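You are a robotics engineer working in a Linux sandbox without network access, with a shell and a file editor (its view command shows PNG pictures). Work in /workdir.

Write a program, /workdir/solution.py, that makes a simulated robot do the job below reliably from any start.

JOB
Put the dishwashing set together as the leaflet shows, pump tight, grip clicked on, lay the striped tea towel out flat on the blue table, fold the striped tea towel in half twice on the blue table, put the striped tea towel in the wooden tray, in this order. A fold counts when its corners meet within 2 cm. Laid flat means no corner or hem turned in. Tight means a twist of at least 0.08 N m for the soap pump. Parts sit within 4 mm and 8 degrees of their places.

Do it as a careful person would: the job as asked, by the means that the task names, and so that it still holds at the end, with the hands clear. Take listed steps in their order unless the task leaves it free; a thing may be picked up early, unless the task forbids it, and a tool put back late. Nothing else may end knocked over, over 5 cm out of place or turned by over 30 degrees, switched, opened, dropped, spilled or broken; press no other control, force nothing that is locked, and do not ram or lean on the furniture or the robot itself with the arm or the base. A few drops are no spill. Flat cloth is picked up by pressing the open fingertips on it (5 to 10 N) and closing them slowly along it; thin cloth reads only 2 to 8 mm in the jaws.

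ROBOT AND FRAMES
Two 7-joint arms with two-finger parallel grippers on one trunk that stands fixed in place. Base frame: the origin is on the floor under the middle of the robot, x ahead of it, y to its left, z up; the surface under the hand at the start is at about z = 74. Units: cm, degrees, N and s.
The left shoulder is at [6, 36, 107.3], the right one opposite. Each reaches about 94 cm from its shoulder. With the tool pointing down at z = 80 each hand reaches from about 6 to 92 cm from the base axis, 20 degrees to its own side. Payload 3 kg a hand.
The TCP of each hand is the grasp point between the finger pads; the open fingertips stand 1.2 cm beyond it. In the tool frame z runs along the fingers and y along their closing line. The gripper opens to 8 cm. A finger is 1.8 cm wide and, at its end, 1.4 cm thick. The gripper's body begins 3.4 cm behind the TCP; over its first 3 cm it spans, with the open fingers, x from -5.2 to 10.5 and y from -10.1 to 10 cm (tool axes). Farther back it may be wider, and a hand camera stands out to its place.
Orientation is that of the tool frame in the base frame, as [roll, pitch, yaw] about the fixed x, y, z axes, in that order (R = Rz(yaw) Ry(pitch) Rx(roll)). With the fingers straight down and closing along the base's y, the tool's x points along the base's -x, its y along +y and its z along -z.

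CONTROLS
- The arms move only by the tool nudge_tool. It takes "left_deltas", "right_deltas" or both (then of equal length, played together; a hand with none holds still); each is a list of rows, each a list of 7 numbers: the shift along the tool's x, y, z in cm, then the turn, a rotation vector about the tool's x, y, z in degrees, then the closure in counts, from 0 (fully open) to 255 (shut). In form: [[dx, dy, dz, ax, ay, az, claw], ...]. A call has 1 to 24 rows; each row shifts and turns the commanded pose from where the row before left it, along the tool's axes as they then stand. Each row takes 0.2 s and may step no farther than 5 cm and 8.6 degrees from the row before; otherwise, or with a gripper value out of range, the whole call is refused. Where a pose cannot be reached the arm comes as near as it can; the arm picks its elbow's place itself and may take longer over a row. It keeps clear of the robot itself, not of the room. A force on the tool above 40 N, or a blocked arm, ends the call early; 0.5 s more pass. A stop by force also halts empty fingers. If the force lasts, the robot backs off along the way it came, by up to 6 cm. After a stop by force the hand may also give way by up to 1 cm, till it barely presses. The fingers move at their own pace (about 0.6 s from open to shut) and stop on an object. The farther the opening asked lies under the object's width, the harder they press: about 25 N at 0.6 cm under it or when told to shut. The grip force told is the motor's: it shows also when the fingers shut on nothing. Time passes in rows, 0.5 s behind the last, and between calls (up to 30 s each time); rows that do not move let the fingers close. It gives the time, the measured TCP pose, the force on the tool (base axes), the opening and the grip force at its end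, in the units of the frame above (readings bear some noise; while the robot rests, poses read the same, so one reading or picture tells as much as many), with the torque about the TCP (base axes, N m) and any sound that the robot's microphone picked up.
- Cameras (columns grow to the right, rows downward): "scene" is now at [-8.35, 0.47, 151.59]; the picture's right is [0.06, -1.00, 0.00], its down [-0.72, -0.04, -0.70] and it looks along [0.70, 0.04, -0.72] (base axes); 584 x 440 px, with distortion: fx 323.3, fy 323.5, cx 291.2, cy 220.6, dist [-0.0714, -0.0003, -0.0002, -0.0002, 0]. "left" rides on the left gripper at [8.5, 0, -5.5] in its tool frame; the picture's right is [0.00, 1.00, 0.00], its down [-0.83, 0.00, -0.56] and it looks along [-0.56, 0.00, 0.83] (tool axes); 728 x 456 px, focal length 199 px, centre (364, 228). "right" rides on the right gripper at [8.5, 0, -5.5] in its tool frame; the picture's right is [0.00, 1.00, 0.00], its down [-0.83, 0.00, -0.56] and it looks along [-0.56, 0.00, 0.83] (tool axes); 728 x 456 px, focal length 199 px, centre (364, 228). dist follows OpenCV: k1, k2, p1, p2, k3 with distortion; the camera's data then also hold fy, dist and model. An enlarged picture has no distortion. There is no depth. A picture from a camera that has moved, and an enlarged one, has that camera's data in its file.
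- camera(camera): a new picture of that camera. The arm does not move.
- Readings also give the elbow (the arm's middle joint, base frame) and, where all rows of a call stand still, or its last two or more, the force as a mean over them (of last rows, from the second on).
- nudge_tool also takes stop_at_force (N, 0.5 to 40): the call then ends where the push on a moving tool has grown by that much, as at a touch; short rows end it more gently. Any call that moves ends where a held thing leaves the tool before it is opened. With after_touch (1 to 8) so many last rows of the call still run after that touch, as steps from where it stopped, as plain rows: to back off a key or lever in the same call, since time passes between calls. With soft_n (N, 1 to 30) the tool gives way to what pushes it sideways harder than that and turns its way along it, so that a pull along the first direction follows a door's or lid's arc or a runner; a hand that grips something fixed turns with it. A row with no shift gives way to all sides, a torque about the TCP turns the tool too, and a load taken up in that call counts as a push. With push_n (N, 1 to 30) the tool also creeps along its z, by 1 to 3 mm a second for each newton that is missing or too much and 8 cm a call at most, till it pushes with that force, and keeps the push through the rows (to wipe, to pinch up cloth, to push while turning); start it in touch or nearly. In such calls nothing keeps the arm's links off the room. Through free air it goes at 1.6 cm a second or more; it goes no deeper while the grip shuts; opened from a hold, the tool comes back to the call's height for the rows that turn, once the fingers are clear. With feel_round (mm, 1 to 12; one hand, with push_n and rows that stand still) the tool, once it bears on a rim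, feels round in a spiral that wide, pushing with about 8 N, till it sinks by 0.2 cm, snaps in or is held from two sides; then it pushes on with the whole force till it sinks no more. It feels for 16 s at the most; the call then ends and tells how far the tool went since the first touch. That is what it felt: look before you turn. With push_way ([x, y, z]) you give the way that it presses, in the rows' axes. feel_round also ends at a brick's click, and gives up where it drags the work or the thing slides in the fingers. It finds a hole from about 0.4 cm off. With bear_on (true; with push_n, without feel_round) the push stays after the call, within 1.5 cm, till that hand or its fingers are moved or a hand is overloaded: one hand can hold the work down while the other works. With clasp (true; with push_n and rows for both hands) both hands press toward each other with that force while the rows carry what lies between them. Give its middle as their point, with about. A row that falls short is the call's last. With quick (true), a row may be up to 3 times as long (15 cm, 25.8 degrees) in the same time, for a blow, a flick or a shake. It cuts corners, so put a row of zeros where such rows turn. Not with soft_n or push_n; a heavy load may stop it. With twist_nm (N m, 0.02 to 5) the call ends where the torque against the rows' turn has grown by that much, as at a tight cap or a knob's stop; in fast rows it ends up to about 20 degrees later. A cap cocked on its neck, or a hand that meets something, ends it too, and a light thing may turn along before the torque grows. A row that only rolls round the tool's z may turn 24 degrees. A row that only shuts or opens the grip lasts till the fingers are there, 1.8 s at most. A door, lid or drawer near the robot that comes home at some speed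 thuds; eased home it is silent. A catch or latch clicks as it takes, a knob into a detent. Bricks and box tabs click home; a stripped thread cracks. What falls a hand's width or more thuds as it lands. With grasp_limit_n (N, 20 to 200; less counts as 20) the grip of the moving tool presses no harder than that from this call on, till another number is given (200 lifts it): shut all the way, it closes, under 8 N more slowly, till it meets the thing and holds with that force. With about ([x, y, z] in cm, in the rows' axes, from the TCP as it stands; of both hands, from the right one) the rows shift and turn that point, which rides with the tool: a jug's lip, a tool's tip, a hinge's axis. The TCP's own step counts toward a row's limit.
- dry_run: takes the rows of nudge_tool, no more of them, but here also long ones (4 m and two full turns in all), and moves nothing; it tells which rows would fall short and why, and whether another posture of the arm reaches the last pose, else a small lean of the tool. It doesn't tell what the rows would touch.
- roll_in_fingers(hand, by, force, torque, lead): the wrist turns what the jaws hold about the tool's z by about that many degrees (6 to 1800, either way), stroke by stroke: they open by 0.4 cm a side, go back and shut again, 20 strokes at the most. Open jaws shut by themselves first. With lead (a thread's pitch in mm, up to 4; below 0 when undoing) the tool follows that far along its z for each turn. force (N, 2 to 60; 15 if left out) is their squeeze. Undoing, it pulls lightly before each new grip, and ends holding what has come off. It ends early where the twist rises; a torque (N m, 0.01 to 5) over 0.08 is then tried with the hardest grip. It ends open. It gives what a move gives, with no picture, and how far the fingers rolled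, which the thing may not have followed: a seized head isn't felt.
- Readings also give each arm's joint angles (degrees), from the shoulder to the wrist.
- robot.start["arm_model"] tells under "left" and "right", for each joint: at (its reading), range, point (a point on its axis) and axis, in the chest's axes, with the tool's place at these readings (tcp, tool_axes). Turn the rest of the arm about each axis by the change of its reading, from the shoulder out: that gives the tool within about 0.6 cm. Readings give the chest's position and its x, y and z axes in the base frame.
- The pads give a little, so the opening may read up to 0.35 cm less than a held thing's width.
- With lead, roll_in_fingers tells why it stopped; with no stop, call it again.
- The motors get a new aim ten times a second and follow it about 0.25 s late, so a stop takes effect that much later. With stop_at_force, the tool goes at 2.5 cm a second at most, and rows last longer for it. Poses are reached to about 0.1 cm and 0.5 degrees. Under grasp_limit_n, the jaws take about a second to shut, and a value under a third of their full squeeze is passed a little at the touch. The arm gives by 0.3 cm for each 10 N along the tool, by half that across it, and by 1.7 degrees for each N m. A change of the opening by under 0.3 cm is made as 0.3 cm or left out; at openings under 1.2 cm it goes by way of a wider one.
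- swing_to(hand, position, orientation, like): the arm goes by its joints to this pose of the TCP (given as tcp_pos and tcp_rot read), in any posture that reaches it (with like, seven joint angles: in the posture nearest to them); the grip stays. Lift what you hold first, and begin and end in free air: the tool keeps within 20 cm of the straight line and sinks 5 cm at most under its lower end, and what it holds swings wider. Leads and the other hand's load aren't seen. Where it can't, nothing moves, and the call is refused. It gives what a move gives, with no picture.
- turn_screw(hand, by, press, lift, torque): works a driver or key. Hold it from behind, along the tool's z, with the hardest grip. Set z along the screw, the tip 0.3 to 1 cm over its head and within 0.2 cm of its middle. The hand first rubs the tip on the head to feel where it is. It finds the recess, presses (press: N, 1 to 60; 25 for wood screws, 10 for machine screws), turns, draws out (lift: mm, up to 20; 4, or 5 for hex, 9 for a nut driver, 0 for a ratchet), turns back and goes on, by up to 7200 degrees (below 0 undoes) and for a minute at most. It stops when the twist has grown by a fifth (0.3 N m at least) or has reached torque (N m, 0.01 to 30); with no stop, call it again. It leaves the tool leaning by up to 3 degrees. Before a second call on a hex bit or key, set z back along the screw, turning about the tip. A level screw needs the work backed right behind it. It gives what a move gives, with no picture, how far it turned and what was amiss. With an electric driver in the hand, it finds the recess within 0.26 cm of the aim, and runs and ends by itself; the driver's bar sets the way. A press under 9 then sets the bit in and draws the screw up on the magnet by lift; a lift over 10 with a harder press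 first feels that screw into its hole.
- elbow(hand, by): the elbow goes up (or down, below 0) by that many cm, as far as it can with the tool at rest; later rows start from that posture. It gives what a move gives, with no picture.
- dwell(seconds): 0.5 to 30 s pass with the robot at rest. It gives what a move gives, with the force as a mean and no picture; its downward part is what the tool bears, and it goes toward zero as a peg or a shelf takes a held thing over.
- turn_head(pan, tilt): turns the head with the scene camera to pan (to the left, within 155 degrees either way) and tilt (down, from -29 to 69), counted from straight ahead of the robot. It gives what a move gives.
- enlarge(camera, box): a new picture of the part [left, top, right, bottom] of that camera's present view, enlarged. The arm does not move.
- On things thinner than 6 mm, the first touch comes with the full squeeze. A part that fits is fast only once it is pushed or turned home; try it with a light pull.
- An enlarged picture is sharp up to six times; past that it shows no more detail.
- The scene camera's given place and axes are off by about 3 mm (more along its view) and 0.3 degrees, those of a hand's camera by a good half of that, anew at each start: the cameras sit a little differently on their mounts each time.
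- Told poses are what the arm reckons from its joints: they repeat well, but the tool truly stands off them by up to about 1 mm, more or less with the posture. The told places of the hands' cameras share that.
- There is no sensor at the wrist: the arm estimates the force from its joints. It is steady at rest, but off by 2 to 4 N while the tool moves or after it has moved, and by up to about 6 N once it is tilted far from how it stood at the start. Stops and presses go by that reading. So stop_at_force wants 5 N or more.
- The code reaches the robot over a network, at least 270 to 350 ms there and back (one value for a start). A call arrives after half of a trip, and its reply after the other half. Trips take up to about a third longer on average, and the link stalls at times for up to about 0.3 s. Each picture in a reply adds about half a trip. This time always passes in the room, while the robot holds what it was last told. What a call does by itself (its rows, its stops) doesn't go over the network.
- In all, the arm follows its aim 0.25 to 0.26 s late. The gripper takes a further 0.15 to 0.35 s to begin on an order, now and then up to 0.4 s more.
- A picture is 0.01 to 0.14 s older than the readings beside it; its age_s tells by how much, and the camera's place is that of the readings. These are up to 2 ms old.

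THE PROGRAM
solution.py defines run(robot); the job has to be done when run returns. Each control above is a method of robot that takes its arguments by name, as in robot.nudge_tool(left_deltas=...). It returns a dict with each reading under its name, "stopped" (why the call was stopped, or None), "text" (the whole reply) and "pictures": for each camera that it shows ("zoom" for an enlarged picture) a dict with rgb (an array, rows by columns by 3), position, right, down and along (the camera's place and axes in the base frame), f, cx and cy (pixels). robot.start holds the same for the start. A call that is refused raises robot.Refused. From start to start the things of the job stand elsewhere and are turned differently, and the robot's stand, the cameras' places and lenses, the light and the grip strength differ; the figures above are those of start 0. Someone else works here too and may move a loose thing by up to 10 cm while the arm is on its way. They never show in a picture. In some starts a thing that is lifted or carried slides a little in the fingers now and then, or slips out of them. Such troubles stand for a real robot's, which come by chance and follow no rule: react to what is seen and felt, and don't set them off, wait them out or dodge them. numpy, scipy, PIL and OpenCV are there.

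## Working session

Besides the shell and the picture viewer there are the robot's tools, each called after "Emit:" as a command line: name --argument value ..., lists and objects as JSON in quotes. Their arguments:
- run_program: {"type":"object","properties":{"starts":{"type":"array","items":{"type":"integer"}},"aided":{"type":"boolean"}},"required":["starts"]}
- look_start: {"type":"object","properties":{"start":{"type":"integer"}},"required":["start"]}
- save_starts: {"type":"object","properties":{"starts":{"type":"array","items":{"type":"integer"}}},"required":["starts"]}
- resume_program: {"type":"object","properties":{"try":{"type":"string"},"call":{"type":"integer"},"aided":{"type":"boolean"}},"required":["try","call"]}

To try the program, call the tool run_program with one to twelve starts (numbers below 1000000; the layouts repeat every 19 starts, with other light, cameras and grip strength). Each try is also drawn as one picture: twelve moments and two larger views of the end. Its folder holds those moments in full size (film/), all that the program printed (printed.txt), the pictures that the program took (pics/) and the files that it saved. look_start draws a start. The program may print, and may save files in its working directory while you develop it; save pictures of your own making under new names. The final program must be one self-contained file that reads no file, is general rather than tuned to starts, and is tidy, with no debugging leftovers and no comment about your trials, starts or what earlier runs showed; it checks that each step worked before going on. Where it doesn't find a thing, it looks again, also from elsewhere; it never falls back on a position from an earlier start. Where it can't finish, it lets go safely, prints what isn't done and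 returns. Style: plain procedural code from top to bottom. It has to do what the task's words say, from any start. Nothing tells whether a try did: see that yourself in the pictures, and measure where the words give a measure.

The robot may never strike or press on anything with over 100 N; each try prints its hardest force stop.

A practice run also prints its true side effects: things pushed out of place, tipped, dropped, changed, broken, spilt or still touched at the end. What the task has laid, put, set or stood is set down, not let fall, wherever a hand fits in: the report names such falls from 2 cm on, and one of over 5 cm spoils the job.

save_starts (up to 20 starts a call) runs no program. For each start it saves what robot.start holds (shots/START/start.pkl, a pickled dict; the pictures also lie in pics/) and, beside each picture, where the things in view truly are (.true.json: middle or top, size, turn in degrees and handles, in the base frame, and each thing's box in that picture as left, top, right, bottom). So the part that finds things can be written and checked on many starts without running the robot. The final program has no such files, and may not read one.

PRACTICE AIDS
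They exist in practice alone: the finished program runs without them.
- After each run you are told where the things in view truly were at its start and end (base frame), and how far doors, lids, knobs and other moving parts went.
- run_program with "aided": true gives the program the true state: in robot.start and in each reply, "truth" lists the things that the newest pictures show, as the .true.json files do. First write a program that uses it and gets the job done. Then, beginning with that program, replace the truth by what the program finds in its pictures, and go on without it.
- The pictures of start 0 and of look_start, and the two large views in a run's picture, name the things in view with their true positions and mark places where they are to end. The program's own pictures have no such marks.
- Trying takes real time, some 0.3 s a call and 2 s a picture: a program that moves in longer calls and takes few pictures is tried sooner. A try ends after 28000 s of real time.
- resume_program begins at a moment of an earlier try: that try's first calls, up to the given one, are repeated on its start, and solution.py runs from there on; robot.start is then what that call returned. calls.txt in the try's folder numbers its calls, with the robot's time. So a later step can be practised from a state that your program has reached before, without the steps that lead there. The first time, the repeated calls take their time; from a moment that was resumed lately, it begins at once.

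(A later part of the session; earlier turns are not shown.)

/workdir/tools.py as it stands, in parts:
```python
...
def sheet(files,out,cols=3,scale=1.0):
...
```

Emit:
run_program --starts '[0,1,3,4,7,9,12,14,16,18]' --aided true

```text
start 0: the program ran to its end; ended at 523 s after 188 calls; force stops 2, the hardest at 40 N; side effects: st grid on the floor; st bottle on the floor; st soap on the floor; st brush on the floor; st knob on the floor; st dish broken; picture: runs/019_start0/film.png
truly, at the start (base frame, cm): stoneware organizer middle [72.3, 38.9, 75.5], turned -86.0 degrees; drain insert middle [51.0, 18.2, 76.3], turned 153.0 degrees; scouring pad middle [46.0, 51.0, 76.5], turned -134.0 degrees; scouring pad middle [59.6, 36.7, 76.5], turned 12.0 degrees; amber soap bottle middle [70.3, 21.3, 79.1], turned 14.0 degrees; brush cup middle [46.0, -0.1, 75.4], turned 93.0 degrees; dish soap cake middle [51.3, 7.6, 74.6], turned 22.0 degrees; pot brush head middle [66.8, 8.9, 76.3], turned 142.0 degrees; soap pump middle [53.5, 52.7, 76.2], turned 91.0 degrees; pot brush grip middle [61.6, 27.3, 75.8], turned 153.0 degrees; striped tea towel middle [61.8, -8.9, 76.6], its own corners [[64.7, -10.4, 74.1], [75.6, -5.8, 75.5], [60.9, -2.7, 77.4], [51.1, -17.7, 74.1]], 18% lying open; blue table top [69.9, 5.0, 74.0], turned -90.0 degrees; tray top [60.0, -32.0, 74.5], turned -90.0 degrees; pump stand middle [57.1, 44.2, 78.2], turned -88.0 degrees; wooden tray middle [60.0, -32.0, 75.1], turned -90.0 degrees
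truly, at the end (base frame, cm): stoneware organizer middle [70.4, 50.1, 75.5], turned -86.0 degrees; drain insert middle [45.9, 81.9, 2.0], turned 46.0 degrees; scouring pad middle [46.0, 51.0, 76.5], turned -134.0 degrees; scouring pad middle [59.6, 36.7, 76.5], turned 12.0 degrees; amber soap bottle middle [-44.6, 21.9, 2.4], turned -140.0 degrees; brush cup middle [-230.2, -569.9, -5998.6], turned 160.0 degrees; dish soap cake middle [91.4, 43.8, 2.6], turned 147.0 degrees; pot brush head middle [70.1, 78.7, 2.6], turned -36.0 degrees; soap pump middle [53.5, 52.7, 76.2], turned 91.0 degrees; pot brush grip middle [62.1, 77.6, 2.3], turned 99.0 degrees; striped tea towel middle [54.7, 3.2, 74.3], its own corners [[69.1, -15.0, 76.0], [40.1, -18.7, 74.1], [40.8, 25.0, 74.1], [64.0, 25.2, 74.1]], 84% lying open; blue table top [69.9, 5.0, 74.0], turned -90.0 degrees; tray top [60.0, -32.0, 74.5], turned -90.0 degrees

start 1: the program ran to its end; ended at 495 s after 174 calls; force stops 0; side effects: st grid on the floor; st pad1 on the floor; st pad2 on the floor; st bottle on the floor; st soap on the floor; st brush on the floor; picture: runs/019_start1/film.png
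truly, at the start (base frame, cm): stoneware organizer middle [67.2, 25.8, 75.5], turned -100.0 degrees; drain insert middle [55.0, 14.7, 76.3], turned 22.0 degrees; scouring pad middle [51.8, 48.2, 76.5], turned 82.0 degrees; scouring pad middle [37.7, 17.4, 76.5], turned 99.0 degrees; amber soap bottle middle [63.6, 2.2, 79.1], turned 140.0 degrees; brush cup middle [44.5, -2.9, 75.4], turned 171.0 degrees; dish soap cake middle [53.5, 3.5, 74.6], turned -10.0 degrees; pot brush head middle [44.2, 7.5, 76.3], turned 13.0 degrees; soap pump middle [63.9, 43.1, 76.2], turned -26.0 degrees; pot brush grip middle [44.2, 21.7, 75.8], turned -38.0 degrees; striped tea towel middle [59.4, -14.2, 76.2], its own corners [[62.3, -16.7, 74.9], [74.3, -15.9, 76.1], [62.3, -9.5, 77.8], [43.2, -16.9, 74.1]], 20% lying open; blue table top [64.9, -5.0, 74.0], turned -90.0 degrees; tray top [55.0, -42.0, 74.5], turned -90.0 degrees; pump stand middle [55.4, 37.0, 78.2], turned -100.0 degrees; wooden tray middle [55.0, -42.0, 75.1], turned -90.0 degrees; leaflet middle [84.9, 21.9, 87.3], turned -89.0 degrees
truly, at the end (base frame, cm): stoneware organizer middle [45.5, 40.2, 75.5], turned -110.0 degrees; drain insert middle [25.8, 67.7, 2.9], turned -8.0 degrees; scouring pad middle [35.8, 75.0, 1.7], turned -22.0 degrees; scouring pad middle [34.5, 67.7, 1.7], turned -31.0 degrees; amber soap bottle middle [48.6, 70.2, 2.9], turned 90.0 degrees; brush cup middle [-235.2, -579.7, -5998.6], turned 160.0 degrees; dish soap cake middle [26.4, 71.0, 1.5], turned -19.0 degrees; pot brush head middle [46.7, 160.6, 2.8], turned 18.0 degrees; soap pump middle [63.9, 43.1, 76.2], turned -26.0 degrees; pot brush grip middle [18.3, 138.7, 1.6], turned 84.0 degrees; striped tea towel middle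 [53.6, -20.7, 75.3], its own corners [[55.6, -27.2, 74.1], [55.0, -47.4, 74.6], [46.9, -12.7, 74.1], [55.9, 5.2, 74.1]], 55% lying open; blue table top [64.9, -5.0, 74.0], turned -90.0 degrees; tray top [55.0, -42.0, 74.5], turned -90.0 degrees

start 3: the program ran to its end; ended at 493 s after 182 calls; force stops 0; side effects: st grid on the floor; st pad1 on the floor; st pad2 on the floor; st soap on the floor; st brush on the floor; st knob on the floor; picture: runs/019_start3/film.png
truly, at the start (base frame, cm): stoneware organizer middle [77.5, 32.7, 75.5], turned 80.0 degrees; drain insert middle [73.9, -1.6, 76.3], turned 38.0 degrees; scouring pad middle [71.6, 16.2, 76.5], turned -5.0 degrees; scouring pad middle [61.1, 25.7, 76.5], turned 144.0 degrees; amber soap bottle middle [51.3, 37.5, 79.1], turned 23.0 degrees; brush cup middle [52.4, 26.6, 75.4], turned -131.0 degrees; dish soap cake middle [53.9, -8.7, 74.6], turned -96.0 degrees; pot brush head middle [55.9, 6.4, 76.3], turned 38.0 degrees; soap pump middle [64.8, 42.6, 76.2], turned 24.0 degrees; pot brush grip middle [67.2, 10.0, 75.8], turned 177.0 degrees; striped tea towel middle [63.5, -16.3, 76.3], its own corners [[66.7, -16.2, 74.4], [77.5, -11.3, 75.4], [61.4, -9.2, 77.4], [56.0, -26.3, 74.1]], 20% lying open; blue table top [74.9, -5.0, 74.0], turned -90.0 degrees; tray top [65.0, -42.0, 74.5], turned -90.0 degrees; pump stand middle [60.9, 37.1, 78.2], turned -98.0 degrees; wooden tray middle [65.0, -42.0, 75.1], turned -90.0 degrees
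truly, at the end (base frame, cm): stoneware organizer middle [72.3, 39.4, 75.5], turned 89.0 degrees; drain insert middle [46.2, 69.3, 2.6], turned -169.0 degrees; scouring pad middle [55.4, 71.2, 3.0], turned 34.0 degrees; scouring pad middle [47.5, 73.8, 1.7], turned -2.0 degrees; amber soap bottle middle [51.3, 37.5, 79.1], turned 23.0 degrees; brush cup middle [-225.2, -579.9, -5998.6], turned -20.0 degrees; dish soap cake middle [62.3, 69.2, 1.1], turned 120.0 degrees; pot brush head middle [58.1, 79.3, 2.8], turned -40.0 degrees; soap pump middle [65.8, 25.1, 76.2], turned -18.0 degrees; pot brush grip middle [74.1, 81.4, 2.3], turned 173.0 degrees; striped tea towel middle [61.5, -31.3, 76.6], its own corners [[61.2, -35.5, 74.6], [60.8, -42.3, 78.2], [57.6, -29.9, 75.7], [65.0, -15.8, 74.4]], 21% lying open; blue table top [74.9, -5.0, 74.0], turned -90.0 degrees; tray top [65.0, -42.0, 74.5], turned -90.0 degrees

start 4: the program ran to its end; ended at 630 s after 240 calls; force stops 1, the hardest at 40 N; side effects: st grid on the floor; st pad1 on the floor; st pad2 on the floor; st bottle on the floor; st dish on the floor; st soap on the floor; picture: runs/019_start4/film.png
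truly, at the start (base frame, cm): stoneware organizer middle [73.0, 41.1, 75.5], turned -92.0 degrees; drain insert middle [61.0, 30.7, 76.3], turned -87.0 degrees; scouring pad middle [50.8, 60.4, 76.5], turned 88.0 degrees; scouring pad middle [47.0, 33.0, 76.5], turned -153.0 degrees; amber soap bottle middle [62.7, 42.2, 79.1], turned 67.0 degrees; brush cup middle [52.2, 25.5, 75.4], turned -6.0 degrees; dish soap cake middle [73.2, 22.6, 74.6], turned -83.0 degrees; pot brush head middle [56.5, 15.4, 76.3], turned -155.0 degrees; soap pump middle [63.2, 55.7, 76.2], turned 96.0 degrees; pot brush grip middle [62.8, 21.9, 75.8], turned -13.0 degrees; striped tea towel middle [61.0, 1.3, 76.7], its own corners [[62.8, 0.4, 75.8], [73.2, 4.6, 75.5], [57.4, 6.9, 78.6], [57.2, -7.7, 74.9]], 16% lying open; blue table top [69.9, 10.0, 74.0], turned -90.0 degrees; tray top [60.0, -27.0, 74.5], turned -90.0 degrees; pump stand middle [59.7, 50.4, 78.2], turned -92.0 degrees; wooden tray middle [60.0, -27.0, 75.1], turned -90.0 degrees
truly, at the end (base frame, cm): stoneware organizer middle [47.0, 54.1, 75.5], turned -91.0 degrees; drain insert middle [36.9, 84.7, 2.8], turned -50.0 degrees; scouring pad middle [43.3, 89.2, 1.7], turned -44.0 degrees; scouring pad middle [45.0, 95.8, 1.7], turned 77.0 degrees; amber soap bottle middle [56.1, 84.4, 2.9], turned 90.0 degrees; brush cup middle [-12.1, 38.5, 1.4], turned 13.0 degrees; dish soap cake middle [22.0, 78.5, 0.6], turned -87.0 degrees; pot brush head middle [16.0, 78.8, 2.3], turned 179.0 degrees; soap pump middle [63.2, 55.7, 76.2], turned 96.0 degrees; pot brush grip middle [19.3, 86.0, 1.6], turned -125.0 degrees; striped tea towel middle [53.7, 8.9, 74.8], its own corners [[47.0, -13.2, 74.1], [53.2, 7.1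, 74.3], [71.7, 26.7, 75.0], [49.0, 28.2, 74.3]], 43% lying open; blue table top [69.9, 10.0, 74.0], turned -90.0 degrees; tray top [60.0, -27.0, 74.5], turned -90.0 degrees

start 7: the program ran to its end; ended at 500 s after 186 calls; force stops 1, the hardest at 40 N; side effects: st grid on the floor; st pad1 on the floor; st pad2 on the floor; st bottle on the floor; st pump on the floor; st soap on the floor; picture: runs/019_start7/film.png
truly, at the start (base frame, cm): stoneware organizer middle [62.0, 34.5, 75.5], turned -99.0 degrees; drain insert middle [37.5, 25.8, 76.3], turned -167.0 degrees; scouring pad middle [56.5, 55.7, 76.5], turned -74.0 degrees; scouring pad middle [58.3, 15.9, 76.5], turned 32.0 degrees; amber soap bottle middle [49.7, 24.2, 79.1], turned -96.0 degrees; brush cup middle [38.1, 50.3, 75.4], turned -94.0 degrees; dish soap cake middle [36.8, 14.7, 74.6], turned 103.0 degrees; pot brush head middle [36.1, 4.8, 76.3], turned 165.0 degrees; soap pump middle [43.8, 11.3, 76.2], turned -129.0 degrees; pot brush grip middle [61.1, 8.5, 75.8], turned 93.0 degrees; striped tea towel middle [50.8, -6.6, 76.8], its own corners [[52.8, -5.5, 74.9], [63.9, -2.9, 75.5], [50.9, -1.2, 78.5], [42.2, -15.3, 74.8]], 16% lying open; blue table top [59.9, 5.0, 74.0], turned -90.0 degrees; tray top [50.0, -32.0, 74.5], turned -90.0 degrees; pump stand middle [47.5, 44.0, 78.2], turned -90.0 degrees; leaflet middle [79.7, 34.6, 87.3], turned -91.0 degrees; wooden tray middle [50.0, -32.0, 75.1], turned -90.0 degrees
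truly, at the end (base frame, cm): stoneware organizer middle [60.4, 50.3, 75.5], turned -89.0 degrees; drain insert middle [10.0, 86.2, 2.3], turned 123.0 degrees; scouring pad middle [31.7, 81.1, 3.0], turned -174.0 degrees; scouring pad middle [28.4, 74.4, 1.7], turned 120.0 degrees; amber soap bottle middle [67.1, 80.0, 2.9], turned -92.0 degrees; brush cup middle [38.1, 50.3, 75.4], turned -94.0 degrees; dish soap cake middle [14.4, 83.3, 0.8], turned -9.0 degrees; pot brush head middle [38.1, 79.3, 2.5], turned -96.0 degrees; soap pump middle [2.2, 72.3, 2.2], turned 169.0 degrees; pot brush grip middle [22.1, 80.5, 2.3], turned 160.0 degrees; striped tea towel middle [45.2, 1.5, 75.1], its own corners [[37.5, 9.3, 74.1], [54.6, 13.4, 74.1], [61.8, 4.5, 75.7], [33.6, 13.9, 74.6]], 39% lying open; blue table top [59.9, 5.0, 74.0], turned -90.0 degrees; tray top [50.0, -32.0, 74.5], turned -90.0 degrees; pump stand middle [47.5, 44.0, 78.2], turned -90.0 degrees

start 9: the program ran to its end; ended at 467 s after 175 calls; force stops 0; side effects: st grid on the floor; st pad1 on the floor; st pad2 on the floor; st soap on the floor; st brush on the floor; st knob on the floor; picture: runs/019_start9/film.png
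truly, at the start (base frame, cm): stoneware organizer middle [73.2, 5.4, 75.5], turned 90.0 degrees; drain insert middle [55.5, -3.5, 76.3], turned 98.0 degrees; scouring pad middle [46.8, -0.1, 76.5], turned 52.0 degrees; scouring pad middle [49.2, 26.5, 76.5], turned 113.0 degrees; amber soap bottle middle [61.2, 27.1, 79.1], turned -173.0 degrees; brush cup middle [47.5, -10.1, 75.4], turned 0.0 degrees; dish soap cake middle [64.5, -8.8, 74.6], turned 12.0 degrees; pot brush head middle [46.7, -26.1, 76.3], turned 62.0 degrees; soap pump middle [61.6, 11.7, 76.2], turned 125.0 degrees; pot brush grip middle [57.9, -13.9, 75.8], turned 149.0 degrees; striped tea towel middle [61.1, -33.9, 76.4], its own corners [[64.0, -33.2, 75.1], [76.3, -34.0, 75.5], [61.8, -26.8, 76.9], [48.6, -40.7, 74.1]], 20% lying open; blue table top [69.9, -25.0, 74.0], turned -90.0 degrees; tray top [60.0, -62.0, 74.5], turned -90.0 degrees; pump stand middle [57.1, 14.0, 78.2], turned -103.0 degrees
truly, at the end (base frame, cm): stoneware organizer middle [46.0, 20.1, 75.5], turned 90.0 degrees; drain insert middle [25.0, 42.6, 1.7], turned 102.0 degrees; scouring pad middle [30.2, 71.0, 1.8], turned -161.0 degrees; scouring pad middle [29.8, 64.5, 1.8], turned -71.0 degrees; amber soap bottle middle [61.2, 27.1, 79.1], turned -173.0 degrees; brush cup middle [-230.2, -599.9, -5998.6], turned -20.0 degrees; dish soap cake middle [31.3, 50.6, 1.1], turned -20.0 degrees; pot brush head middle [31.9, 56.8, 2.5], turned 169.0 degrees; soap pump middle [61.6, 11.7, 76.2], turned 125.0 degrees; pot brush grip middle [50.4, 50.6, 2.3], turned 17.0 degrees; striped tea towel middle [54.6, -46.4, 75.5], its own corners [[46.3, -30.4, 74.6], [53.9, -29.1, 74.1], [53.8, -44.3, 74.2], [50.6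, -59.5, 76.2]], 42% lying open; blue table top [69.9, -25.0, 74.0], turned -90.0 degrees; tray top [60.0, -62.0, 74.5], turned -90.0 degrees; knurled thumb nut middle [51.0, 69.0, 74.8], turned -90.0 degrees

start 12: the program ran to its end; ended at 440 s after 166 calls; force stops 0; side effects: st grid on the floor; st soap on the floor; st brush on the floor; st knob on the floor; picture: runs/019_start12/film.png
truly, at the start (base frame, cm): stoneware organizer middle [61.8, 16.5, 75.5], turned -86.0 degrees; drain insert middle [49.4, 4.1, 76.3], turned 112.0 degrees; scouring pad middle [36.9, 23.6, 76.5], turned 180.0 degrees; scouring pad middle [46.5, 34.2, 76.5], turned 15.0 degrees; amber soap bottle middle [36.7, 36.8, 79.1], turned -87.0 degrees; brush cup middle [38.5, 10.1, 75.4], turned 123.0 degrees; dish soap cake middle [51.0, -6.7, 74.6], turned 5.0 degrees; pot brush head middle [43.2, -5.6, 76.3], turned -116.0 degrees; soap pump middle [53.3, 32.8, 76.2], turned 96.0 degrees; pot brush grip middle [58.4, -4.3, 75.8], turned 50.0 degrees; striped tea towel middle [51.1, -22.5, 76.5], its own corners [[53.2, -21.4, 75.0], [64.2, -19.7, 76.9], [46.2, -19.4, 77.3], [41.8, -35.2, 74.5]], 19% lying open; blue table top [59.9, -15.0, 74.0], turned -90.0 degrees; tray top [50.0, -52.0, 74.5], turned -90.0 degrees; leaflet middle [78.6, 3.2, 87.3], turned -90.0 degrees; pump stand middle [47.7, 24.6, 78.2], turned -86.0 degrees
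truly, at the end (base frame, cm): stoneware organizer middle [64.1, 28.2, 75.5], turned -127.0 degrees; drain insert middle [25.3, 59.1, 2.8], turned 141.0 degrees; scouring pad middle [36.9, 23.6, 76.5], turned 180.0 degrees; scouring pad middle [46.5, 34.2, 76.5], turned 15.0 degrees; amber soap bottle middle [36.7, 36.8, 79.1], turned -87.0 degrees; brush cup middle [37.9, 16.2, 75.4], turned 96.0 degrees; dish soap cake middle [9.9, 45.0, 0.6], turned -13.0 degrees; pot brush head middle [-35.0, 3.3, 2.0], turned -93.0 degrees; soap pump middle [53.3, 32.8, 76.2], turned 96.0 degrees; pot brush grip middle [-30.4, 14.7, 1.8], turned 11.0 degrees; striped tea towel middle [45.4, -34.1, 75.4], its own corners [[47.5, -10.3, 74.2], [48.3, -16.1, 75.3], [44.1, -49.4, 76.2], [47.1, -37.2, 74.5]], 41% lying open; blue table top [59.9, -15.0, 74.0], turned -90.0 degrees; tray top [50.0, -52.0, 74.5], turned -90.0 degrees; knurled thumb nut middle [41.0, 79.0, 74.8], turned -90.0 degrees; wooden tray middle [50.0, -52.0, 75.1], turned -90.0 degrees; post cap middle [53.0, 67.0, 75.1], turned -90.0 degrees

start 14: the program ran to its end; ended at 551 s after 217 calls; force stops 6, the hardest at 40 N; side effects: st grid on the floor; st pad2 on the floor; st bottle on the floor; st soap on the floor; st brush on the floor; picture: runs/019_start14/film.png
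truly, at the start (base frame, cm): stoneware organizer middle [56.1, 29.3, 75.5], turned -90.0 degrees; drain insert middle [45.8, 24.2, 76.3], turned -170.0 degrees; scouring pad middle [36.7, 44.7, 76.5], turned -20.0 degrees; scouring pad middle [28.7, 37.6, 76.5], turned 82.0 degrees; amber soap bottle middle [42.7, 34.2, 79.1], turned -108.0 degrees; brush cup middle [32.9, 21.5, 75.4], turned -67.0 degrees; dish soap cake middle [53.9, 11.6, 74.6], turned -135.0 degrees; pot brush head middle [35.9, 5.1, 76.3], turned 169.0 degrees; soap pump middle [50.8, 52.6, 76.5], turned 174.0 degrees; pot brush grip middle [35.8, 38.2, 75.8], turned -178.0 degrees; striped tea towel middle [48.9, -5.9, 76.4], its own corners [[52.1, -7.8, 74.1], [61.3, -0.6, 76.2], [48.1, -2.8, 80.3], [37.9, -16.8, 74.1]], 18% lying open; blue table top [54.9, 5.0, 74.0], turned -90.0 degrees; tray top [45.0, -32.0, 74.5], turned -90.0 degrees; pump stand middle [51.1, 47.4, 78.2], turned -61.0 degrees; leaflet middle [72.8, 25.4, 87.3], turned -93.0 degrees; wooden tray middle [45.0, -32.0, 75.1], turned -90.0 degrees
truly, at the end (base frame, cm): stoneware organizer middle [58.2, 30.3, 75.5], turned -79.0 degrees; drain insert middle [27.8, 28.2, 2.8], turned -24.0 degrees; scouring pad middle [36.7, 44.7, 76.5], turned -20.0 degrees; scouring pad middle [-44.2, 103.8, 1.2], turned -9.0 degrees; amber soap bottle middle [21.7, 80.1, 5.6], turned -20.0 degrees; brush cup middle [32.2, 12.1, 75.4], turned -69.0 degrees; dish soap cake middle [21.9, 91.7, 1.1], turned 42.0 degrees; pot brush head middle [25.0, 73.2, 2.6], turned -118.0 degrees; soap pump middle [50.8, 52.6, 76.5], turned 174.0 degrees; pot brush grip middle [36.0, 38.2, 75.8], turned -178.0 degrees; striped tea towel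 middle [47.2, -0.8, 74.7], its own corners [[32.4, 10.5, 79.1], [51.8, 22.4, 74.1], [35.1, -12.3, 74.1], [48.3, -26.3, 74.6]], 55% lying open; blue table top [54.9, 5.0, 74.0], turned -90.0 degrees; tray top [45.0, -32.0, 74.5], turned -90.0 degrees; pump stand middle [51.1, 47.4, 78.2], turned -61.0 degrees

start 16: the program ran to its end; ended at 519 s after 196 calls; force stops 1, the hardest at 40 N; side effects: st grid on the floor; st pad1 on the floor; st pad2 on the floor; st bottle on the floor; st dish on the floor; st brush on the floor; picture: runs/019_start16/film.png
truly, at the start (base frame, cm): stoneware organizer middle [65.5, 3.6, 75.5], turned -91.0 degrees; drain insert middle [67.3, 22.7, 76.3], turned -5.0 degrees; scouring pad middle [41.1, 22.0, 76.5], turned 108.0 degrees; scouring pad middle [54.8, 11.4, 76.5], turned -118.0 degrees; amber soap bottle middle [59.4, 41.9, 79.1], turned 127.0 degrees; brush cup middle [45.3, 3.4, 75.4], turned 150.0 degrees; dish soap cake middle [55.6, -6.4, 74.6], turned -48.0 degrees; pot brush head middle [40.5, 13.0, 76.3], turned 46.0 degrees; soap pump middle [61.1, 26.5, 76.2], turned -103.0 degrees; pot brush grip middle [53.0, 2.5, 75.8], turned -159.0 degrees; striped tea towel middle [64.1, -17.9, 76.6], its own corners [[65.4, -19.9, 75.4], [77.1, -18.3, 74.1], [65.5, -12.3, 79.4], [56.7, -25.1, 75.2]], 18% lying open; blue table top [64.9, -10.0, 74.0], turned -90.0 degrees; tray top [55.0, -47.0, 74.5], turned -90.0 degrees; leaflet middle [82.9, 18.1, 87.3], turned -90.0 degrees; pump stand middle [52.5, 29.0, 78.2], turned -90.0 degrees; wooden tray middle [55.0, -47.0, 75.1], turned -90.0 degrees
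truly, at the end (base frame, cm): stoneware organizer middle [53.6, 42.8, 75.5], turned 179.0 degrees; drain insert middle [25.7, 64.9, 1.8], turned -90.0 degrees; scouring pad middle [36.0, 69.2, 1.7], turned -5.0 degrees; scouring pad middle [36.0, 65.2, 3.0], turned 176.0 degrees; amber soap bottle middle [27.9, 47.9, 2.9], turned -72.0 degrees; brush cup middle [30.1, 55.7, 1.9], turned -155.0 degrees; dish soap cake middle [34.1, 65.8, 6.1], turned -159.0 degrees; pot brush head middle [29.8, 75.1, 2.5], turned -90.0 degrees; soap pump middle [61.1, 26.5, 76.2], turned -103.0 degrees; pot brush grip middle [30.1, 6.5, 2.1], turned 101.0 degrees; striped tea towel middle [51.4, -3.6, 74.8], its own corners [[44.1, -2.2, 74.1], [62.7, -22.5, 74.1], [31.8, 3.9, 73.6], [50.2, 8.4, 75.8]], 45% lying open; blue table top [64.9, -10.0, 74.0], turned -90.0 degrees; tray top [55.0, -47.0, 74.5], turned -90.0 degrees

start 18: the program ran to its end; ended at 583 s after 210 calls; force stops 1, the hardest at 40 N; side effects: st grid on the floor; st pad1 on the floor; st pad2 on the floor; st bottle on the floor; st pump on the floor; st soap on the floor; picture: runs/019_start18/film.png
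truly, at the start (base frame, cm): stoneware organizer middle [71.6, 26.5, 75.5], turned -102.0 degrees; drain insert middle [58.0, 20.5, 76.3], turned -15.0 degrees; scouring pad middle [64.9, 45.8, 76.5], turned -130.0 degrees; scouring pad middle [47.2, 13.4, 76.5], turned -122.0 degrees; amber soap bottle middle [70.8, -2.8, 79.1], turned 87.0 degrees; brush cup middle [47.3, -3.6, 75.4], turned 3.0 degrees; dish soap cake middle [54.3, 8.9, 74.6], turned -20.0 degrees; pot brush head middle [47.1, 21.9, 76.3], turned -96.0 degrees; soap pump middle [51.2, 6.6, 76.2], turned 33.0 degrees; pot brush grip middle [61.5, -1.3, 75.8], turned 40.0 degrees; striped tea towel middle [68.0, -15.7, 76.7], its own corners [[69.4, -14.0, 74.3], [78.9, -8.5, 76.7], [66.7, -10.9, 79.8], [62.1, -27.8, 74.1]], 16% lying open; blue table top [69.9, -5.0, 74.0], turned -90.0 degrees; tray top [60.0, -42.0, 74.5], turned -90.0 degrees; pump stand middle [57.5, 34.0, 78.2], turned -90.0 degrees; wooden tray middle [60.0, -42.0, 75.1], turned -90.0 degrees
truly, at the end (base frame, cm): stoneware organizer middle [68.9, 40.0, 75.5], turned -82.0 degrees; drain insert middle [37.2, 67.5, 2.8], turned 31.0 degrees; scouring pad middle [42.8, 79.5, 1.7], turned 155.0 degrees; scouring pad middle [41.8, 75.5, 2.9], turned 154.0 degrees; amber soap bottle middle [55.7, 70.5, 2.9], turned 90.0 degrees; brush cup middle [-231.0, -580.0, -5998.7], turned -24.0 degrees; dish soap cake middle [30.0, 69.8, 2.1], turned -24.0 degrees; pot brush head middle [38.6, 71.0, 2.8], turned 133.0 degrees; soap pump middle [37.5, 75.3, 2.8], turned -93.0 degrees; pot brush grip middle [36.0, 79.4, 2.3], turned -146.0 degrees; striped tea towel middle [57.5, -6.4, 74.2], its own corners [[71.3, -29.1,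 74.1], [47.4, -26.9, 74.1], [48.1, 16.5, 74.1], [71.5, 15.9, 74.1]], 85% lying open; blue table top [69.9, -5.0, 74.0], turned -90.0 degrees; tray top [60.0, -42.0, 74.5], turned -90.0 degrees
```

```bash
cd /workdir; for s in 0 1 3 18; do echo == $s; sed -n '/cleared/,$p' runs/019_start$s/log.txt | cut -c1-150 | sed -e 's/ 7[4-9]\.[0-9]\]/]/g' | grep -v "^.\{7\}released" | head -64; done
```

```text
== 0
 201.1 cleared
 208.7 chart #0 area 0.21 [64.7 -10.4] [75.6 -5.8] [60.9 -2.7] [51.1 -17.7] open 0.18 top 81.6
 208.7 tip [50.9 -6.7] 0.46
 213.4 take right [54.5 -10.4 75.3 43.8 -0.0 -0.0] -2.0
 223.3 pinch 0.22
 249.6 chart #1 area 0.34 [48.7 -0.1] [60.6 1.0] [56.4 -24.2] [55.2 -33.1] open 0.32 top 80.9
 249.6 tip [60.7 1.3] 0.77
 254.9 take right [63.4 -1.7 75.3 60.0 0.0 -0.0] -2.0
 265.2 pinch 0.44
 291.2 chart #2 area 0.39 [44.3 -21.2] [51.7 -31.6] [56.9 -3.8] [59.0 0.9] open 0.35 top 79.6
 291.2 tip [60.9 0.5] 0.75
 295.6 take right [61.1 -3.6 75.3 200.0 -0.0 -0.0] 2.0
 309.5 pinch 0.81
 329.1 chart #3 area 0.44 [65.2 -4.0] [45.8 8.5] [54.0 -17.0] [55.1 -35.1] open 0.41 top 83.1
 329.1 tip [45.7 8.1] 0.30
 329.1 take left [50.0 6.0 75.3 44.7 -0.0 -0.0] -2.0
 340.3 pinch 0.33
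 352.1 span 41.7 [-0.6, -4.7, -0.1] [-0.7, 5.3, -0.8] [55.5 12.9 92.0] [58.9 25.5 109.8] [53.1 -1.8 91.3] [56.4 -19.0 106.9] open 0.17 top 113.7
 375.5 chart #4 area 0.56 [45.4 16.5] [68.9 29.0] [43.1 -1.7] [63.8 -12.9] open 0.51 top 79.0
 375.5 tip [46.1 16.3] 0.95
 379.9 take right [49.8 17.9 75.3 130.0 -0.0 -0.0] -2.0
 390.9 pinch 0.31
 409.7 chart #5 area 0.30 [53.1 -29.7 83.0] [62.2 -15.9] [58.5 -12.3] [56.0 -0.4] open 0.3 top 83.7
 409.7 tip [56.1 -0.7] 1.00
 409.7 take left [53.0 -3.4 75.3 -65.0 -0.0 0.0] -2.0
 420.8 pinch 0.31
 435.9 span 41.5 [-1.5, 0.3, 0.5] [0.1, 1.9, 0.4] [58.9 -16.4 112.8] [56.2 -19.2 86.7] [54.4 25.3 85.8] [56.0 25.6 109.4] open 0.09 top 113.7
 458.8 chart #6 area 0.94 [69.2 -14.3] [40.7 -19.4] [40.1 26.0] [64.1 25.3] open 0.86 top 76.7
 458.8 tip [40.3 26.3] 0.45
 463.3 take right [43.5 22.1 75.3 48.5 -0.0 -0.0] -2.0
 474.0 pinch 0.0
 475.6 SETBACK the towel slipped or was held fast: None
 480.4 NOT FLAT the towel could not be laid flat
 488.2 chart #7 area 0.93 [69.2 -14.3] [40.7 -19.4] [41.1 25.2] [64.0 25.2] open 0.84 top 76.5
 488.2 FLAT [{'name': 'striped tea towel', 'centre': [54.8, 3.2,], 'corners': [[40.7, -19.4,], [67.7, -17.4,], [67.7, 25.3,], [41.
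 488.2 take left [68.0 3.7 75.3 -177.4 -0.0 -0.0] 0.0
 488.2 take right [39.9 2.5 75.3 2.6 -0.0 -0.0] -0.0
 505.6    ! nudge_tool stopped in row 5 (left hand): the force on the tool passed its limit at 40 N (the readings are from after the stop); the comman
 505.6 pinch 2.86 2.49
 507.1 GAVE UP Setback('the towel slipped or was held fast: None')
== 1
 266.3 cleared
 273.2 chart #0 area 0.24 [62.3 -16.7] [74.3 -15.9] [62.3 -9.5] [43.2 -16.9] open 0.2 top 81.0
 273.2 tip [43.3 -17.4] 0.60
 278.4 take right [43.8 -13.3 75.3 10.0 -0.0 -0.0] 2.0
 288.8 pinch 1.33
 315.9 chart #1 area 0.49 [48.7 -3.2] [60.1 0.7] [47.9 -29.6] [51.7 -45.7] open 0.42 top 78.1
 315.9 tip [60.1 0.8] 1.00
 320.3 take right [58.8 -3.1 75.3 -35.0 -0.0 0.0] -2.0
 330.9 pinch 0.26
 349.1 chart #2 area 0.54 [55.6 -27.2] [47.9 -42.9 80.9] [47.0 -12.8] [55.7 5.7] open 0.47 top 83.6
 349.1 tip [55.7 5.4] 0.83
 349.1 take left [57.9 2.0 75.3 -130.0 0.0 -0.0] 2.0
 361.2 pinch 0.0
 362.6 SETBACK the towel slipped or was held fast: None
 375.7 chart #3 area 0.61 [55.6 -27.2] [55.0 -47.5] [46.9 -12.8] [56.0 5.1] open 0.54 top 78.5
 375.7 tip [55.9 4.8] 0.91
 380.1 take right [57.8 1.2 75.3 45.0 0.0 -0.0] -2.0
 391.2 pinch 0.0
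 392.7 SETBACK the towel slipped or was held fast: None
 405.4 chart #4 area 0.61 [55.6 -27.2] [55.0 -47.5] [46.9 -12.8] [56.0 5.1] open 0.55 top 78.5
 405.4 tip [55.9 4.8] 0.91
 409.7 take right [57.8 1.2 75.3 45.0 0.0 -0.0] -2.0
 420.4 pinch 0.0
 421.9 SETBACK the towel slipped or was held fast: None
 434.4 chart #5 area 0.61 [55.6 -27.2] [55.0 -47.4] [46.9 -12.7] [56.0 5.1] open 0.55 top 78.5
 434.4 tip [56.1 4.8] 0.95
 439.5 take right [57.7 1.1 75.3 220.0 -0.0 -0.0] 2.0
 454.6 pinch 0.0
 456.0 SETBACK the towel slipped or was held fast: None
 461.2 NOT FLAT the towel could not be laid flat
 473.1 chart #6 area 0.61 [55.6 -27.2] [55.0 -47.4] [46.9 -12.7] [55.9 5.2] open 0.55 top 78.4
 473.1 FLAT [{'name': 'striped tea towel', 'centre': [53.6, -20.7,], 'corners': [[55.0, -47.4,], [57.2, 3.7,], [53.0, 2.8,], [47.4
 473.1 take left [61.9 -22.0 75.3 -182.0 24.0 -0.0] -0.0
 473.1 take right [43.3 -21.3 75.3 -2.0 -18.0 -0.0] 0.0
 483.2    ! nudge_tool  ['right hand out of reach, approached as far as the arm can: row 5 (row 5: the arm would meet the other arm; short by 0.9 cm a
 483.2 GAVE UP Setback('the right hand fell short')
== 3
 244.2 cleared
 246.4    ! nudge_tool  ['heard: thud, thud']
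 252.0 chart #0 area 0.24 [66.7 -16.2] [77.5 -11.3] [61.4 -9.2] [56.0 -26.3] open 0.2 top 80.3
 252.0 tip [72.8 -8.5] 0.37
 256.9 take right [70.5 -12.6 75.3 -45.4 -0.0 0.0] -2.0
 266.9 pinch 0.97
 293.6 chart #1 area 0.31 [61.4 -36.7] [54.9 -39.4] [64.5 -15.2] [57.1 -12.4] open 0.29 top 82.0
 293.6 tip [57.0 -12.3] 0.64
 297.8 take right [60.5 -14.5 75.3 75.0 -0.0 -0.0] -2.0
 308.8 pinch 0.17
 334.4 chart #2 area 0.48 [57.5 -4.5] [66.7 -5.9] [63.3 -45.8] [68.8 -22.3] open 0.44 top 78.6
 334.4 tip [69.0 -22.3] 0.88
 339.3 take right [66.3 -25.4 75.3 155.0 -0.0 -0.0] 2.0
 350.7 pinch 0.28
 369.1 chart #3 area 0.37 [65.2 -19.5] [62.0 2.3] [59.7 -19.0] [60.6 -42.8] open 0.34 top 82.7
 369.1 tip [62.0 2.7] 1.00
 369.1 take left [60.1 -1.0 75.3 -45.0 -0.0 -0.0] -2.0
 379.9 pinch 0.0
 381.4 SETBACK the towel slipped or was held fast: None
 391.9 chart #4 area 0.39 [65.1 -19.6] [61.1 2.0] [59.7 -19.1] [59.7 -40.8] open 0.34 top 79.8
 391.9 tip [61.2 2.1] 1.00
 395.9 take right [59.6 -1.7 75.3 -40.0 -0.0 -0.0] -2.0
 406.1 pinch 0.26
 424.4 chart #5 area 0.53 [58.1 -29.9] [58.3 -43.7 80.5] [54.8 -13.2] [72.3 4.2] open 0.47 top 83.8
 424.4 tip [76.4 0.9] 0.30
 424.4 take left [72.3 -1.5 75.3 -43.8 -3.0 -0.0] -2.0
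 434.1 pinch 0.37
 445.3    ! nudge_tool stopped in row 3 (left hand): the held thing left the tool; the commanded pose is now the measured one []
 445.3 SETBACK the towel slipped or was held fast: stopped in row 3 (left hand): the held thing left the tool; the commanded pose is now the measured 
 458.5 chart #6 area 0.25 [61.2 -35.5] [60.8 -42.3] [57.6 -30.0] [61.8 -14.8] open 0.22 top 83.8
 458.5 tip [58.2 -13.9] 0.88
 462.6 take right [61.7 -16.1 75.3 75.0 -0.0 -0.0] -2.0
 471.8 pinch 0.52
 473.0    ! nudge_tool stopped in row 3 (right hand): the held thing left the tool; the commanded pose is now the measured one []
 473.0 SETBACK the towel slipped or was held fast: stopped in row 3 (right hand): the held thing left the tool; the commanded pose is now the measured
 477.8 NOT FLAT the towel could not be laid flat
 485.0 chart #7 area 0.24 [61.2 -35.5] [60.8 -42.3] [57.6 -29.9] [65.0 -15.8] open 0.21 top 83.7
 485.0 FLAT [{'name': 'striped tea towel', 'centre': [61.5, -31.3,], 'corners': [[65.7, -42.4,], [65.0, -15.8,], [61.5, -14.4,], [
 485.0 GAVE UP Setback("the hands cannot get at the towel's middle")
== 18
 271.3 cleared
 278.5 chart #0 area 0.19 [69.4 -14.0] [78.9 -8.5] [66.7 -10.9] [62.1 -27.8] open 0.16 top 81.3
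 278.5 tip [61.8 -10.7] 0.33
 283.1 take right [65.6 -14.3 75.3 49.9 -0.0 -0.0] -2.0
 293.7 pinch 0.5
 320.8 chart #1 area 0.16 [49.8 -28.9] [55.7 -22.5] [57.9 -40.4 83.4] [52.8 -47.7] open 0.22 top 83.4
 320.8 tip [57.2 -23.1] 0.61
 325.9 take right [55.0 -26.6 75.3 -50.0 -0.0 -0.0] -2.0
 335.5 pinch 0.42
 363.2 chart #2 area 0.39 [52.8 -45.9] [52.0 -47.6] [62.4 -5.5] [54.9 -5.1] open 0.35 top 78.7
 363.2 tip [66.6 -5.5] 0.58
 368.3 take right [62.7 -6.7 75.3 90.0 -0.0 -0.0] 2.0
 378.4 pinch 0.45
 405.2 chart #3 area 0.49 [47.5 0.5] [62.2 -6.9] [57.0 -45.7] [58.5 -23.1] open 0.45 top 77.5
 405.2 tip [62.6 -6.7] 1.00
 410.4 take right [58.5 -6.9 75.3 75.0 -0.0 -0.0] 2.0
 420.6 pinch 0.25
 438.8 chart #4 area 0.44 [50.9 -21.7] [57.0 -42.2 80.4] [50.5 -12.6] [60.4 -8.1] open 0.41 top 83.6
 438.8 tip [58.0 -2.7] 0.33
 438.8 take left [58.0 -7.6 75.3 0.8 -0.0 -0.0] -2.0
 448.8 pinch 0.17
 464.5 span 47.7 [3.0, -4.4, 0.4] [1.0, 4.1, -1.4] [48.8 -21.0 98.6] [55.0 -33.6 110.1] [54.7 3.3 92.2] [56.6 7.7 111.4] open 0.23 top 114.4
 484.0 chart #5 area 0.56 [49.4 -22.0] [64.0 -33.3] [45.5 5.9] [69.6 3.3] open 0.53 top 78.7
 484.0 tip [45.6 5.7] 0.94
 484.0 take left [49.6 6.6 75.3 -60.0 0.0 -0.0] 2.0
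 494.9 pinch 0.25
 503.8 span 43.5 [2.2, -4.3, 1.4] [2.9, 3.5, -0.7] [44.7 -16.6 97.9] [54.8 -29.2 110.2] [54.6 16.7 110.1] [52.6 14.0 87.5] open 0.17 top 113.8
 528.6 chart #6 area 0.94 [72.6 -29.0] [46.5 -26.7] [48.1 16.7] [71.6 16.4] open 0.89 top 75.6
 528.6 take left [67.7 15.0 75.3 -80.0 -0.0 -0.0] -2.0
 528.6 take right [68.9 -27.9 75.3 90.0 -0.0 -0.0] 2.0
 543.9 pinch 0.17 0.0
 545.9 SETBACK the towel slipped or was held fast: None
 551.8 NOT FLAT the towel could not be laid flat
 559.3 chart #7 area 0.91 [71.3 -29.1] [47.4 -26.9] [48.1 16.5] [71.5 15.9] open 0.85 top 75.7
 559.3 FLAT [{'name': 'striped tea towel', 'centre': [57.5, -6.4,], 'corners': [[45.5, -29.0,], [71.3, -29.1,], [71.5, 15.9,], [46
 559.3 take left [71.4 -6.4 75.3 -179.3 9.0 -0.0] 0.0
 559.3 take right [46.4 -6.6 75.3 0.7 -0.0 -0.0] -0.0
 571.1    ! nudge_tool  ['right hand out of reach, approached as far as the arm can: row 12 (row 12: the arm would meet the other arm; short by 4.4 cm
 571.1 GAVE UP Setback('the right hand fell short')
```

```bash
cd /workdir && cat ch.sh; rm -f v.png; python - <<'EOF'
import tools,glob
f=[f'runs/019_start1/chart0{k}.jpg' for k in (1,2,3)]+[f'runs/019_start0/chart0{k}.jpg' for k in (4,6,7)]+[f'runs/019_start18/chart0{k}.jpg' for k in (5,6,7)]
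tools.sheet(f,'v.png',3,0.9)
EOF
grep -n "" runs/019_start1/calls.txt | sed -n '140,156p' | cut -c1-420
```

```text
#!/bin/bash
# ch.sh RUN START [first last] [cols scale]: sheet of chart pictures
rm -f v.png; python - "$@" <<'P'
import sys,glob; from tools import *
a=sys.argv[1:]; F=[f for s in a[1].split(',') for f in sorted(glob.glob(f'runs/{a[0]}_start{s}/chart*.jpg'))[int(a[2]) if len(a)>2 else 0:int(a[3]) if len(a)>3 else 99]]
sheet(F,'v.png',int(a[4]) if len(a)>4 else 4,float(a[5]) if len(a)>5 else .65)
P
140:140 401.8 s nudge_tool
141:141 405.4 s nudge_tool
142:142 405.7 s enlarge
143:143 409.7 s nudge_tool
144:144 414.2 s nudge_tool
145:145 415.9 s nudge_tool
146:146 417.5 s nudge_tool
147:147 420.4 s nudge_tool
148:148 421.9 s nudge_tool
149:149 423.7 s nudge_tool
150:150 425.1 s nudge_tool
151:151 426.6 s nudge_tool
152:152 431.0 s nudge_tool
153:153 434.4 s nudge_tool
154:154 434.8 s enlarge
155:155 439.5 s nudge_tool
156:156 446.3 s nudge_tool
```

View /workdir/v.png

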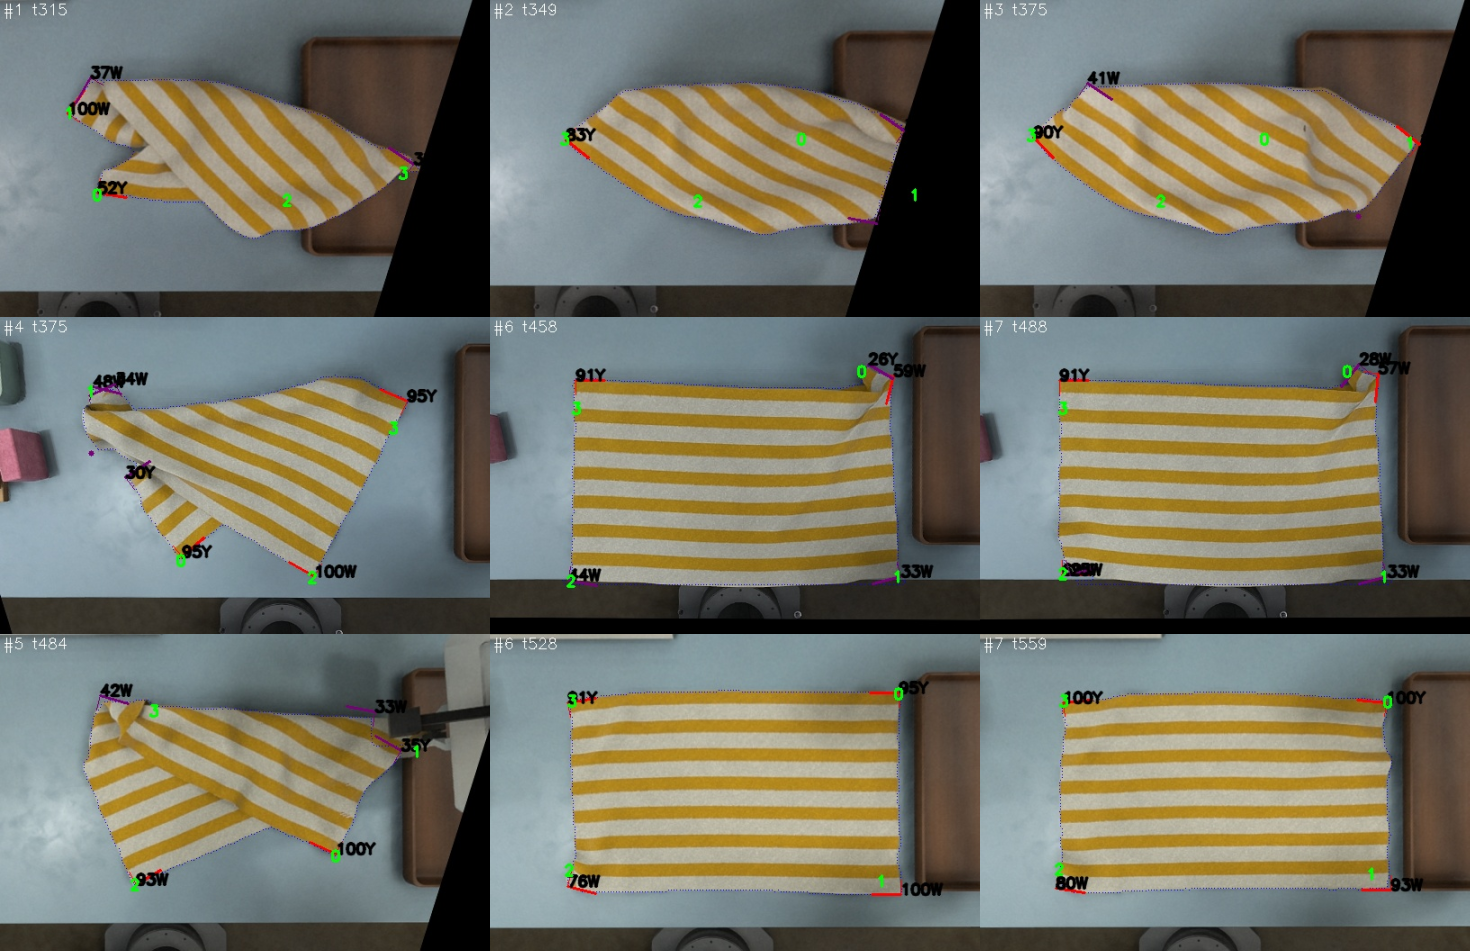

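```bash
cd /workdir && for s in 4 7 9 12 14 16; do echo == $s; sed -n '/cleared/,$p' runs/019_start$s/log.txt | grep -v "^.\{7\}released\|FLAT \[" | sed -E -e 's/^ *([0-9]+)\.[0-9] /\1 /' -e 's/chart (#[0-9]+) area ([0-9.]+).*/\n\1 a\2/' -e 's/take (.)[a-z]* .*/\1/' -e 's/tip \[.*\] /tip/' -e 's/span ([0-9.]+).*/SPAN\1/' -e 's/SETBACK the towel slipped.*/SLIP/' -e 's/! nudge_tool /!/' | cut -c1-100 | sed -E 's/^[0-9]+ //' | tr '\n' ' ' | sed 's/ #/\n#/g'; echo; done; python -c "import mujoco" 2>&1
```

```text
== 4
cleared    ! ['heard: thud'] 
#0 a0.19 tip0.36 r pinch 0.73 
#1 a0.38 tip0.74 r pinch 0.11 SLIP 
#2 a0.37 tip0.40 r pinch 0.27 
#3 a0.49 tip0.94 r pinch 0.24 
#4 a0.37 tip0.21 l pinch 0.0 SLIP 
#5 a0.42 tip0.88 r pinch 0.27 
#6 a0.28 tip0.66 l pinch 1.24 SPAN48.9 
#7 a0.48 tip0.20 l pinch 0.78 SPAN46.2 
#8 a0.49 tip0.58 l pinch 0.27 SPAN43.5 NOT FLAT the towel could not be laid flat 
#9 a0.31 l r    !stopped in row 8 (right hand): the force on the tool passed its limit at 40 N (the readings  pinch 1.13 1.67 GAVE UP Setback('the towel slipped or was held fast: None') 
== 7
cleared 
#0 a0.20 tip0.51 r pinch 0.62    ! ['right hand out of reach, approached as far as the arm can: row 2 (row 2: the arm would me   miss string_out [1.9] 
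#1 a0.42 tip1.00 r pinch 0.23    ! ['right hand out of reach, approached as far as the arm can: row 2 (row 2: the arm would me   miss string_out [1.7] 
#2 a0.57 tip0.96 l pinch 0.0 SLIP 
#3 a0.63 tip1.00 r pinch 0.0 SLIP 
#4 a0.63 tip0.96 r pinch 0.0 SLIP 
#5 a0.63 tip0.91 r pinch 0.0 SLIP NOT FLAT the towel could not be laid flat 
#6 a0.62 l r    !stopped in row 9 (right hand): the held thing left the tool; the commanded pose is now the m pinch 0.55 0.47    ! ['left hand out of reach, approached as far as the arm can: row 4 (row 4: the arm would mee   miss fold [14.6 13.5] 
#7 a0.41 folded [1.3 -0.7] 0.80 GAVE UP Setback("the towel's corners do not meet") 
== 9
cleared 
#0 a0.24 tip0.78 r pinch 1.0 
#1 a0.52 tip1.00 r pinch 0.2 
#2 a0.38 tip0.51 l pinch 0.25 SPAN43.4 
#3 a0.79 tip0.78 r pinch 0.0 SLIP 
#4 a0.79 tip0.89 r pinch 0.2 
#5 a0.42 SETBACK the left hand cannot get at the towel 
#6 a0.49 tip0.47 r pinch 0.12 SLIP NOT FLAT the towel could not be laid flat 
#7 a0.47 GAVE UP Setback("the hands cannot get at the towel's middle") 
== 12
cleared 
#0 a0.21 tip0.78 r pinch 0.38 
#1 a0.46 tip0.58 r pinch 0.0    !stopped in row 3 (right hand): the held thing left the tool; the commanded pose is now the m SLIP 
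#2 a0.46 tip0.88 r pinch 0.28 
#3 a0.31 tip0.80 l pinch 0.24 SPAN42.8 
#4 a0.71 l r pinch 0.28 0.32 SPAN40.4 
#5 a0.91 tip1.00 r pinch 0.28 
#6 a0.42 tip1.00 l pinch 0.0 SLIP NOT FLAT the towel could not be laid flat 
#7 a0.45 l r    ! ['left hand out of reach, approached as far as the arm can: row 20 (row 20: the arm would m GAVE UP Setback('the left hand fell short') 
== 14
cleared 
#0 a0.20 tip0.33 r pinch 0.51 
#1 a0.51 tip0.51 r pinch 0.29 
#2 a0.54 tip1.00 r pinch 0.26 
#3 a0.37 tip0.97 l pinch 0.26 SPAN49.5    !stopped in row 3 (left hand): the force on the tool passed its limit at 40 N (the readings a SLIP 
#4 a0.60 tip0.91 r pinch 0.0 SLIP 
#5 a0.60 tip0.91 r pinch 0.0 SLIP NOT FLAT the towel could not be laid flat 
#6 a0.60 l r    ! ['right hand out of reach, approached as far as the arm can: row 8 (row 8: the arm would me GAVE UP Setback('the right hand fell short') 
== 16
cleared 
#0 a0.20 tip0.56 r pinch 0.0 SLIP 
#1 a0.20 tip0.46 r pinch 0.34 
#2 a0.41 tip0.57 r pinch 0.29    !stopped in row 4 (right hand): the force on the tool passed its limit at 40 N (the readings  SLIP 
#3 a0.27 tip1.00 r pinch 0.26 
#4 a0.41 tip0.41 l pinch 0.29 SPAN31.7 
#5 a0.51 tip0.30 r pinch 0.32    !stopped in row 3 (right hand): the held thing left the tool; the commanded pose is now the m SLIP NOT FLAT the towel could not be laid flat 
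#6 a0.49 l r    ! ['right hand out of reach, approached as far as the arm can: row 12 (row 12: the arm would  GAVE UP Setback('the right hand fell short') 
```

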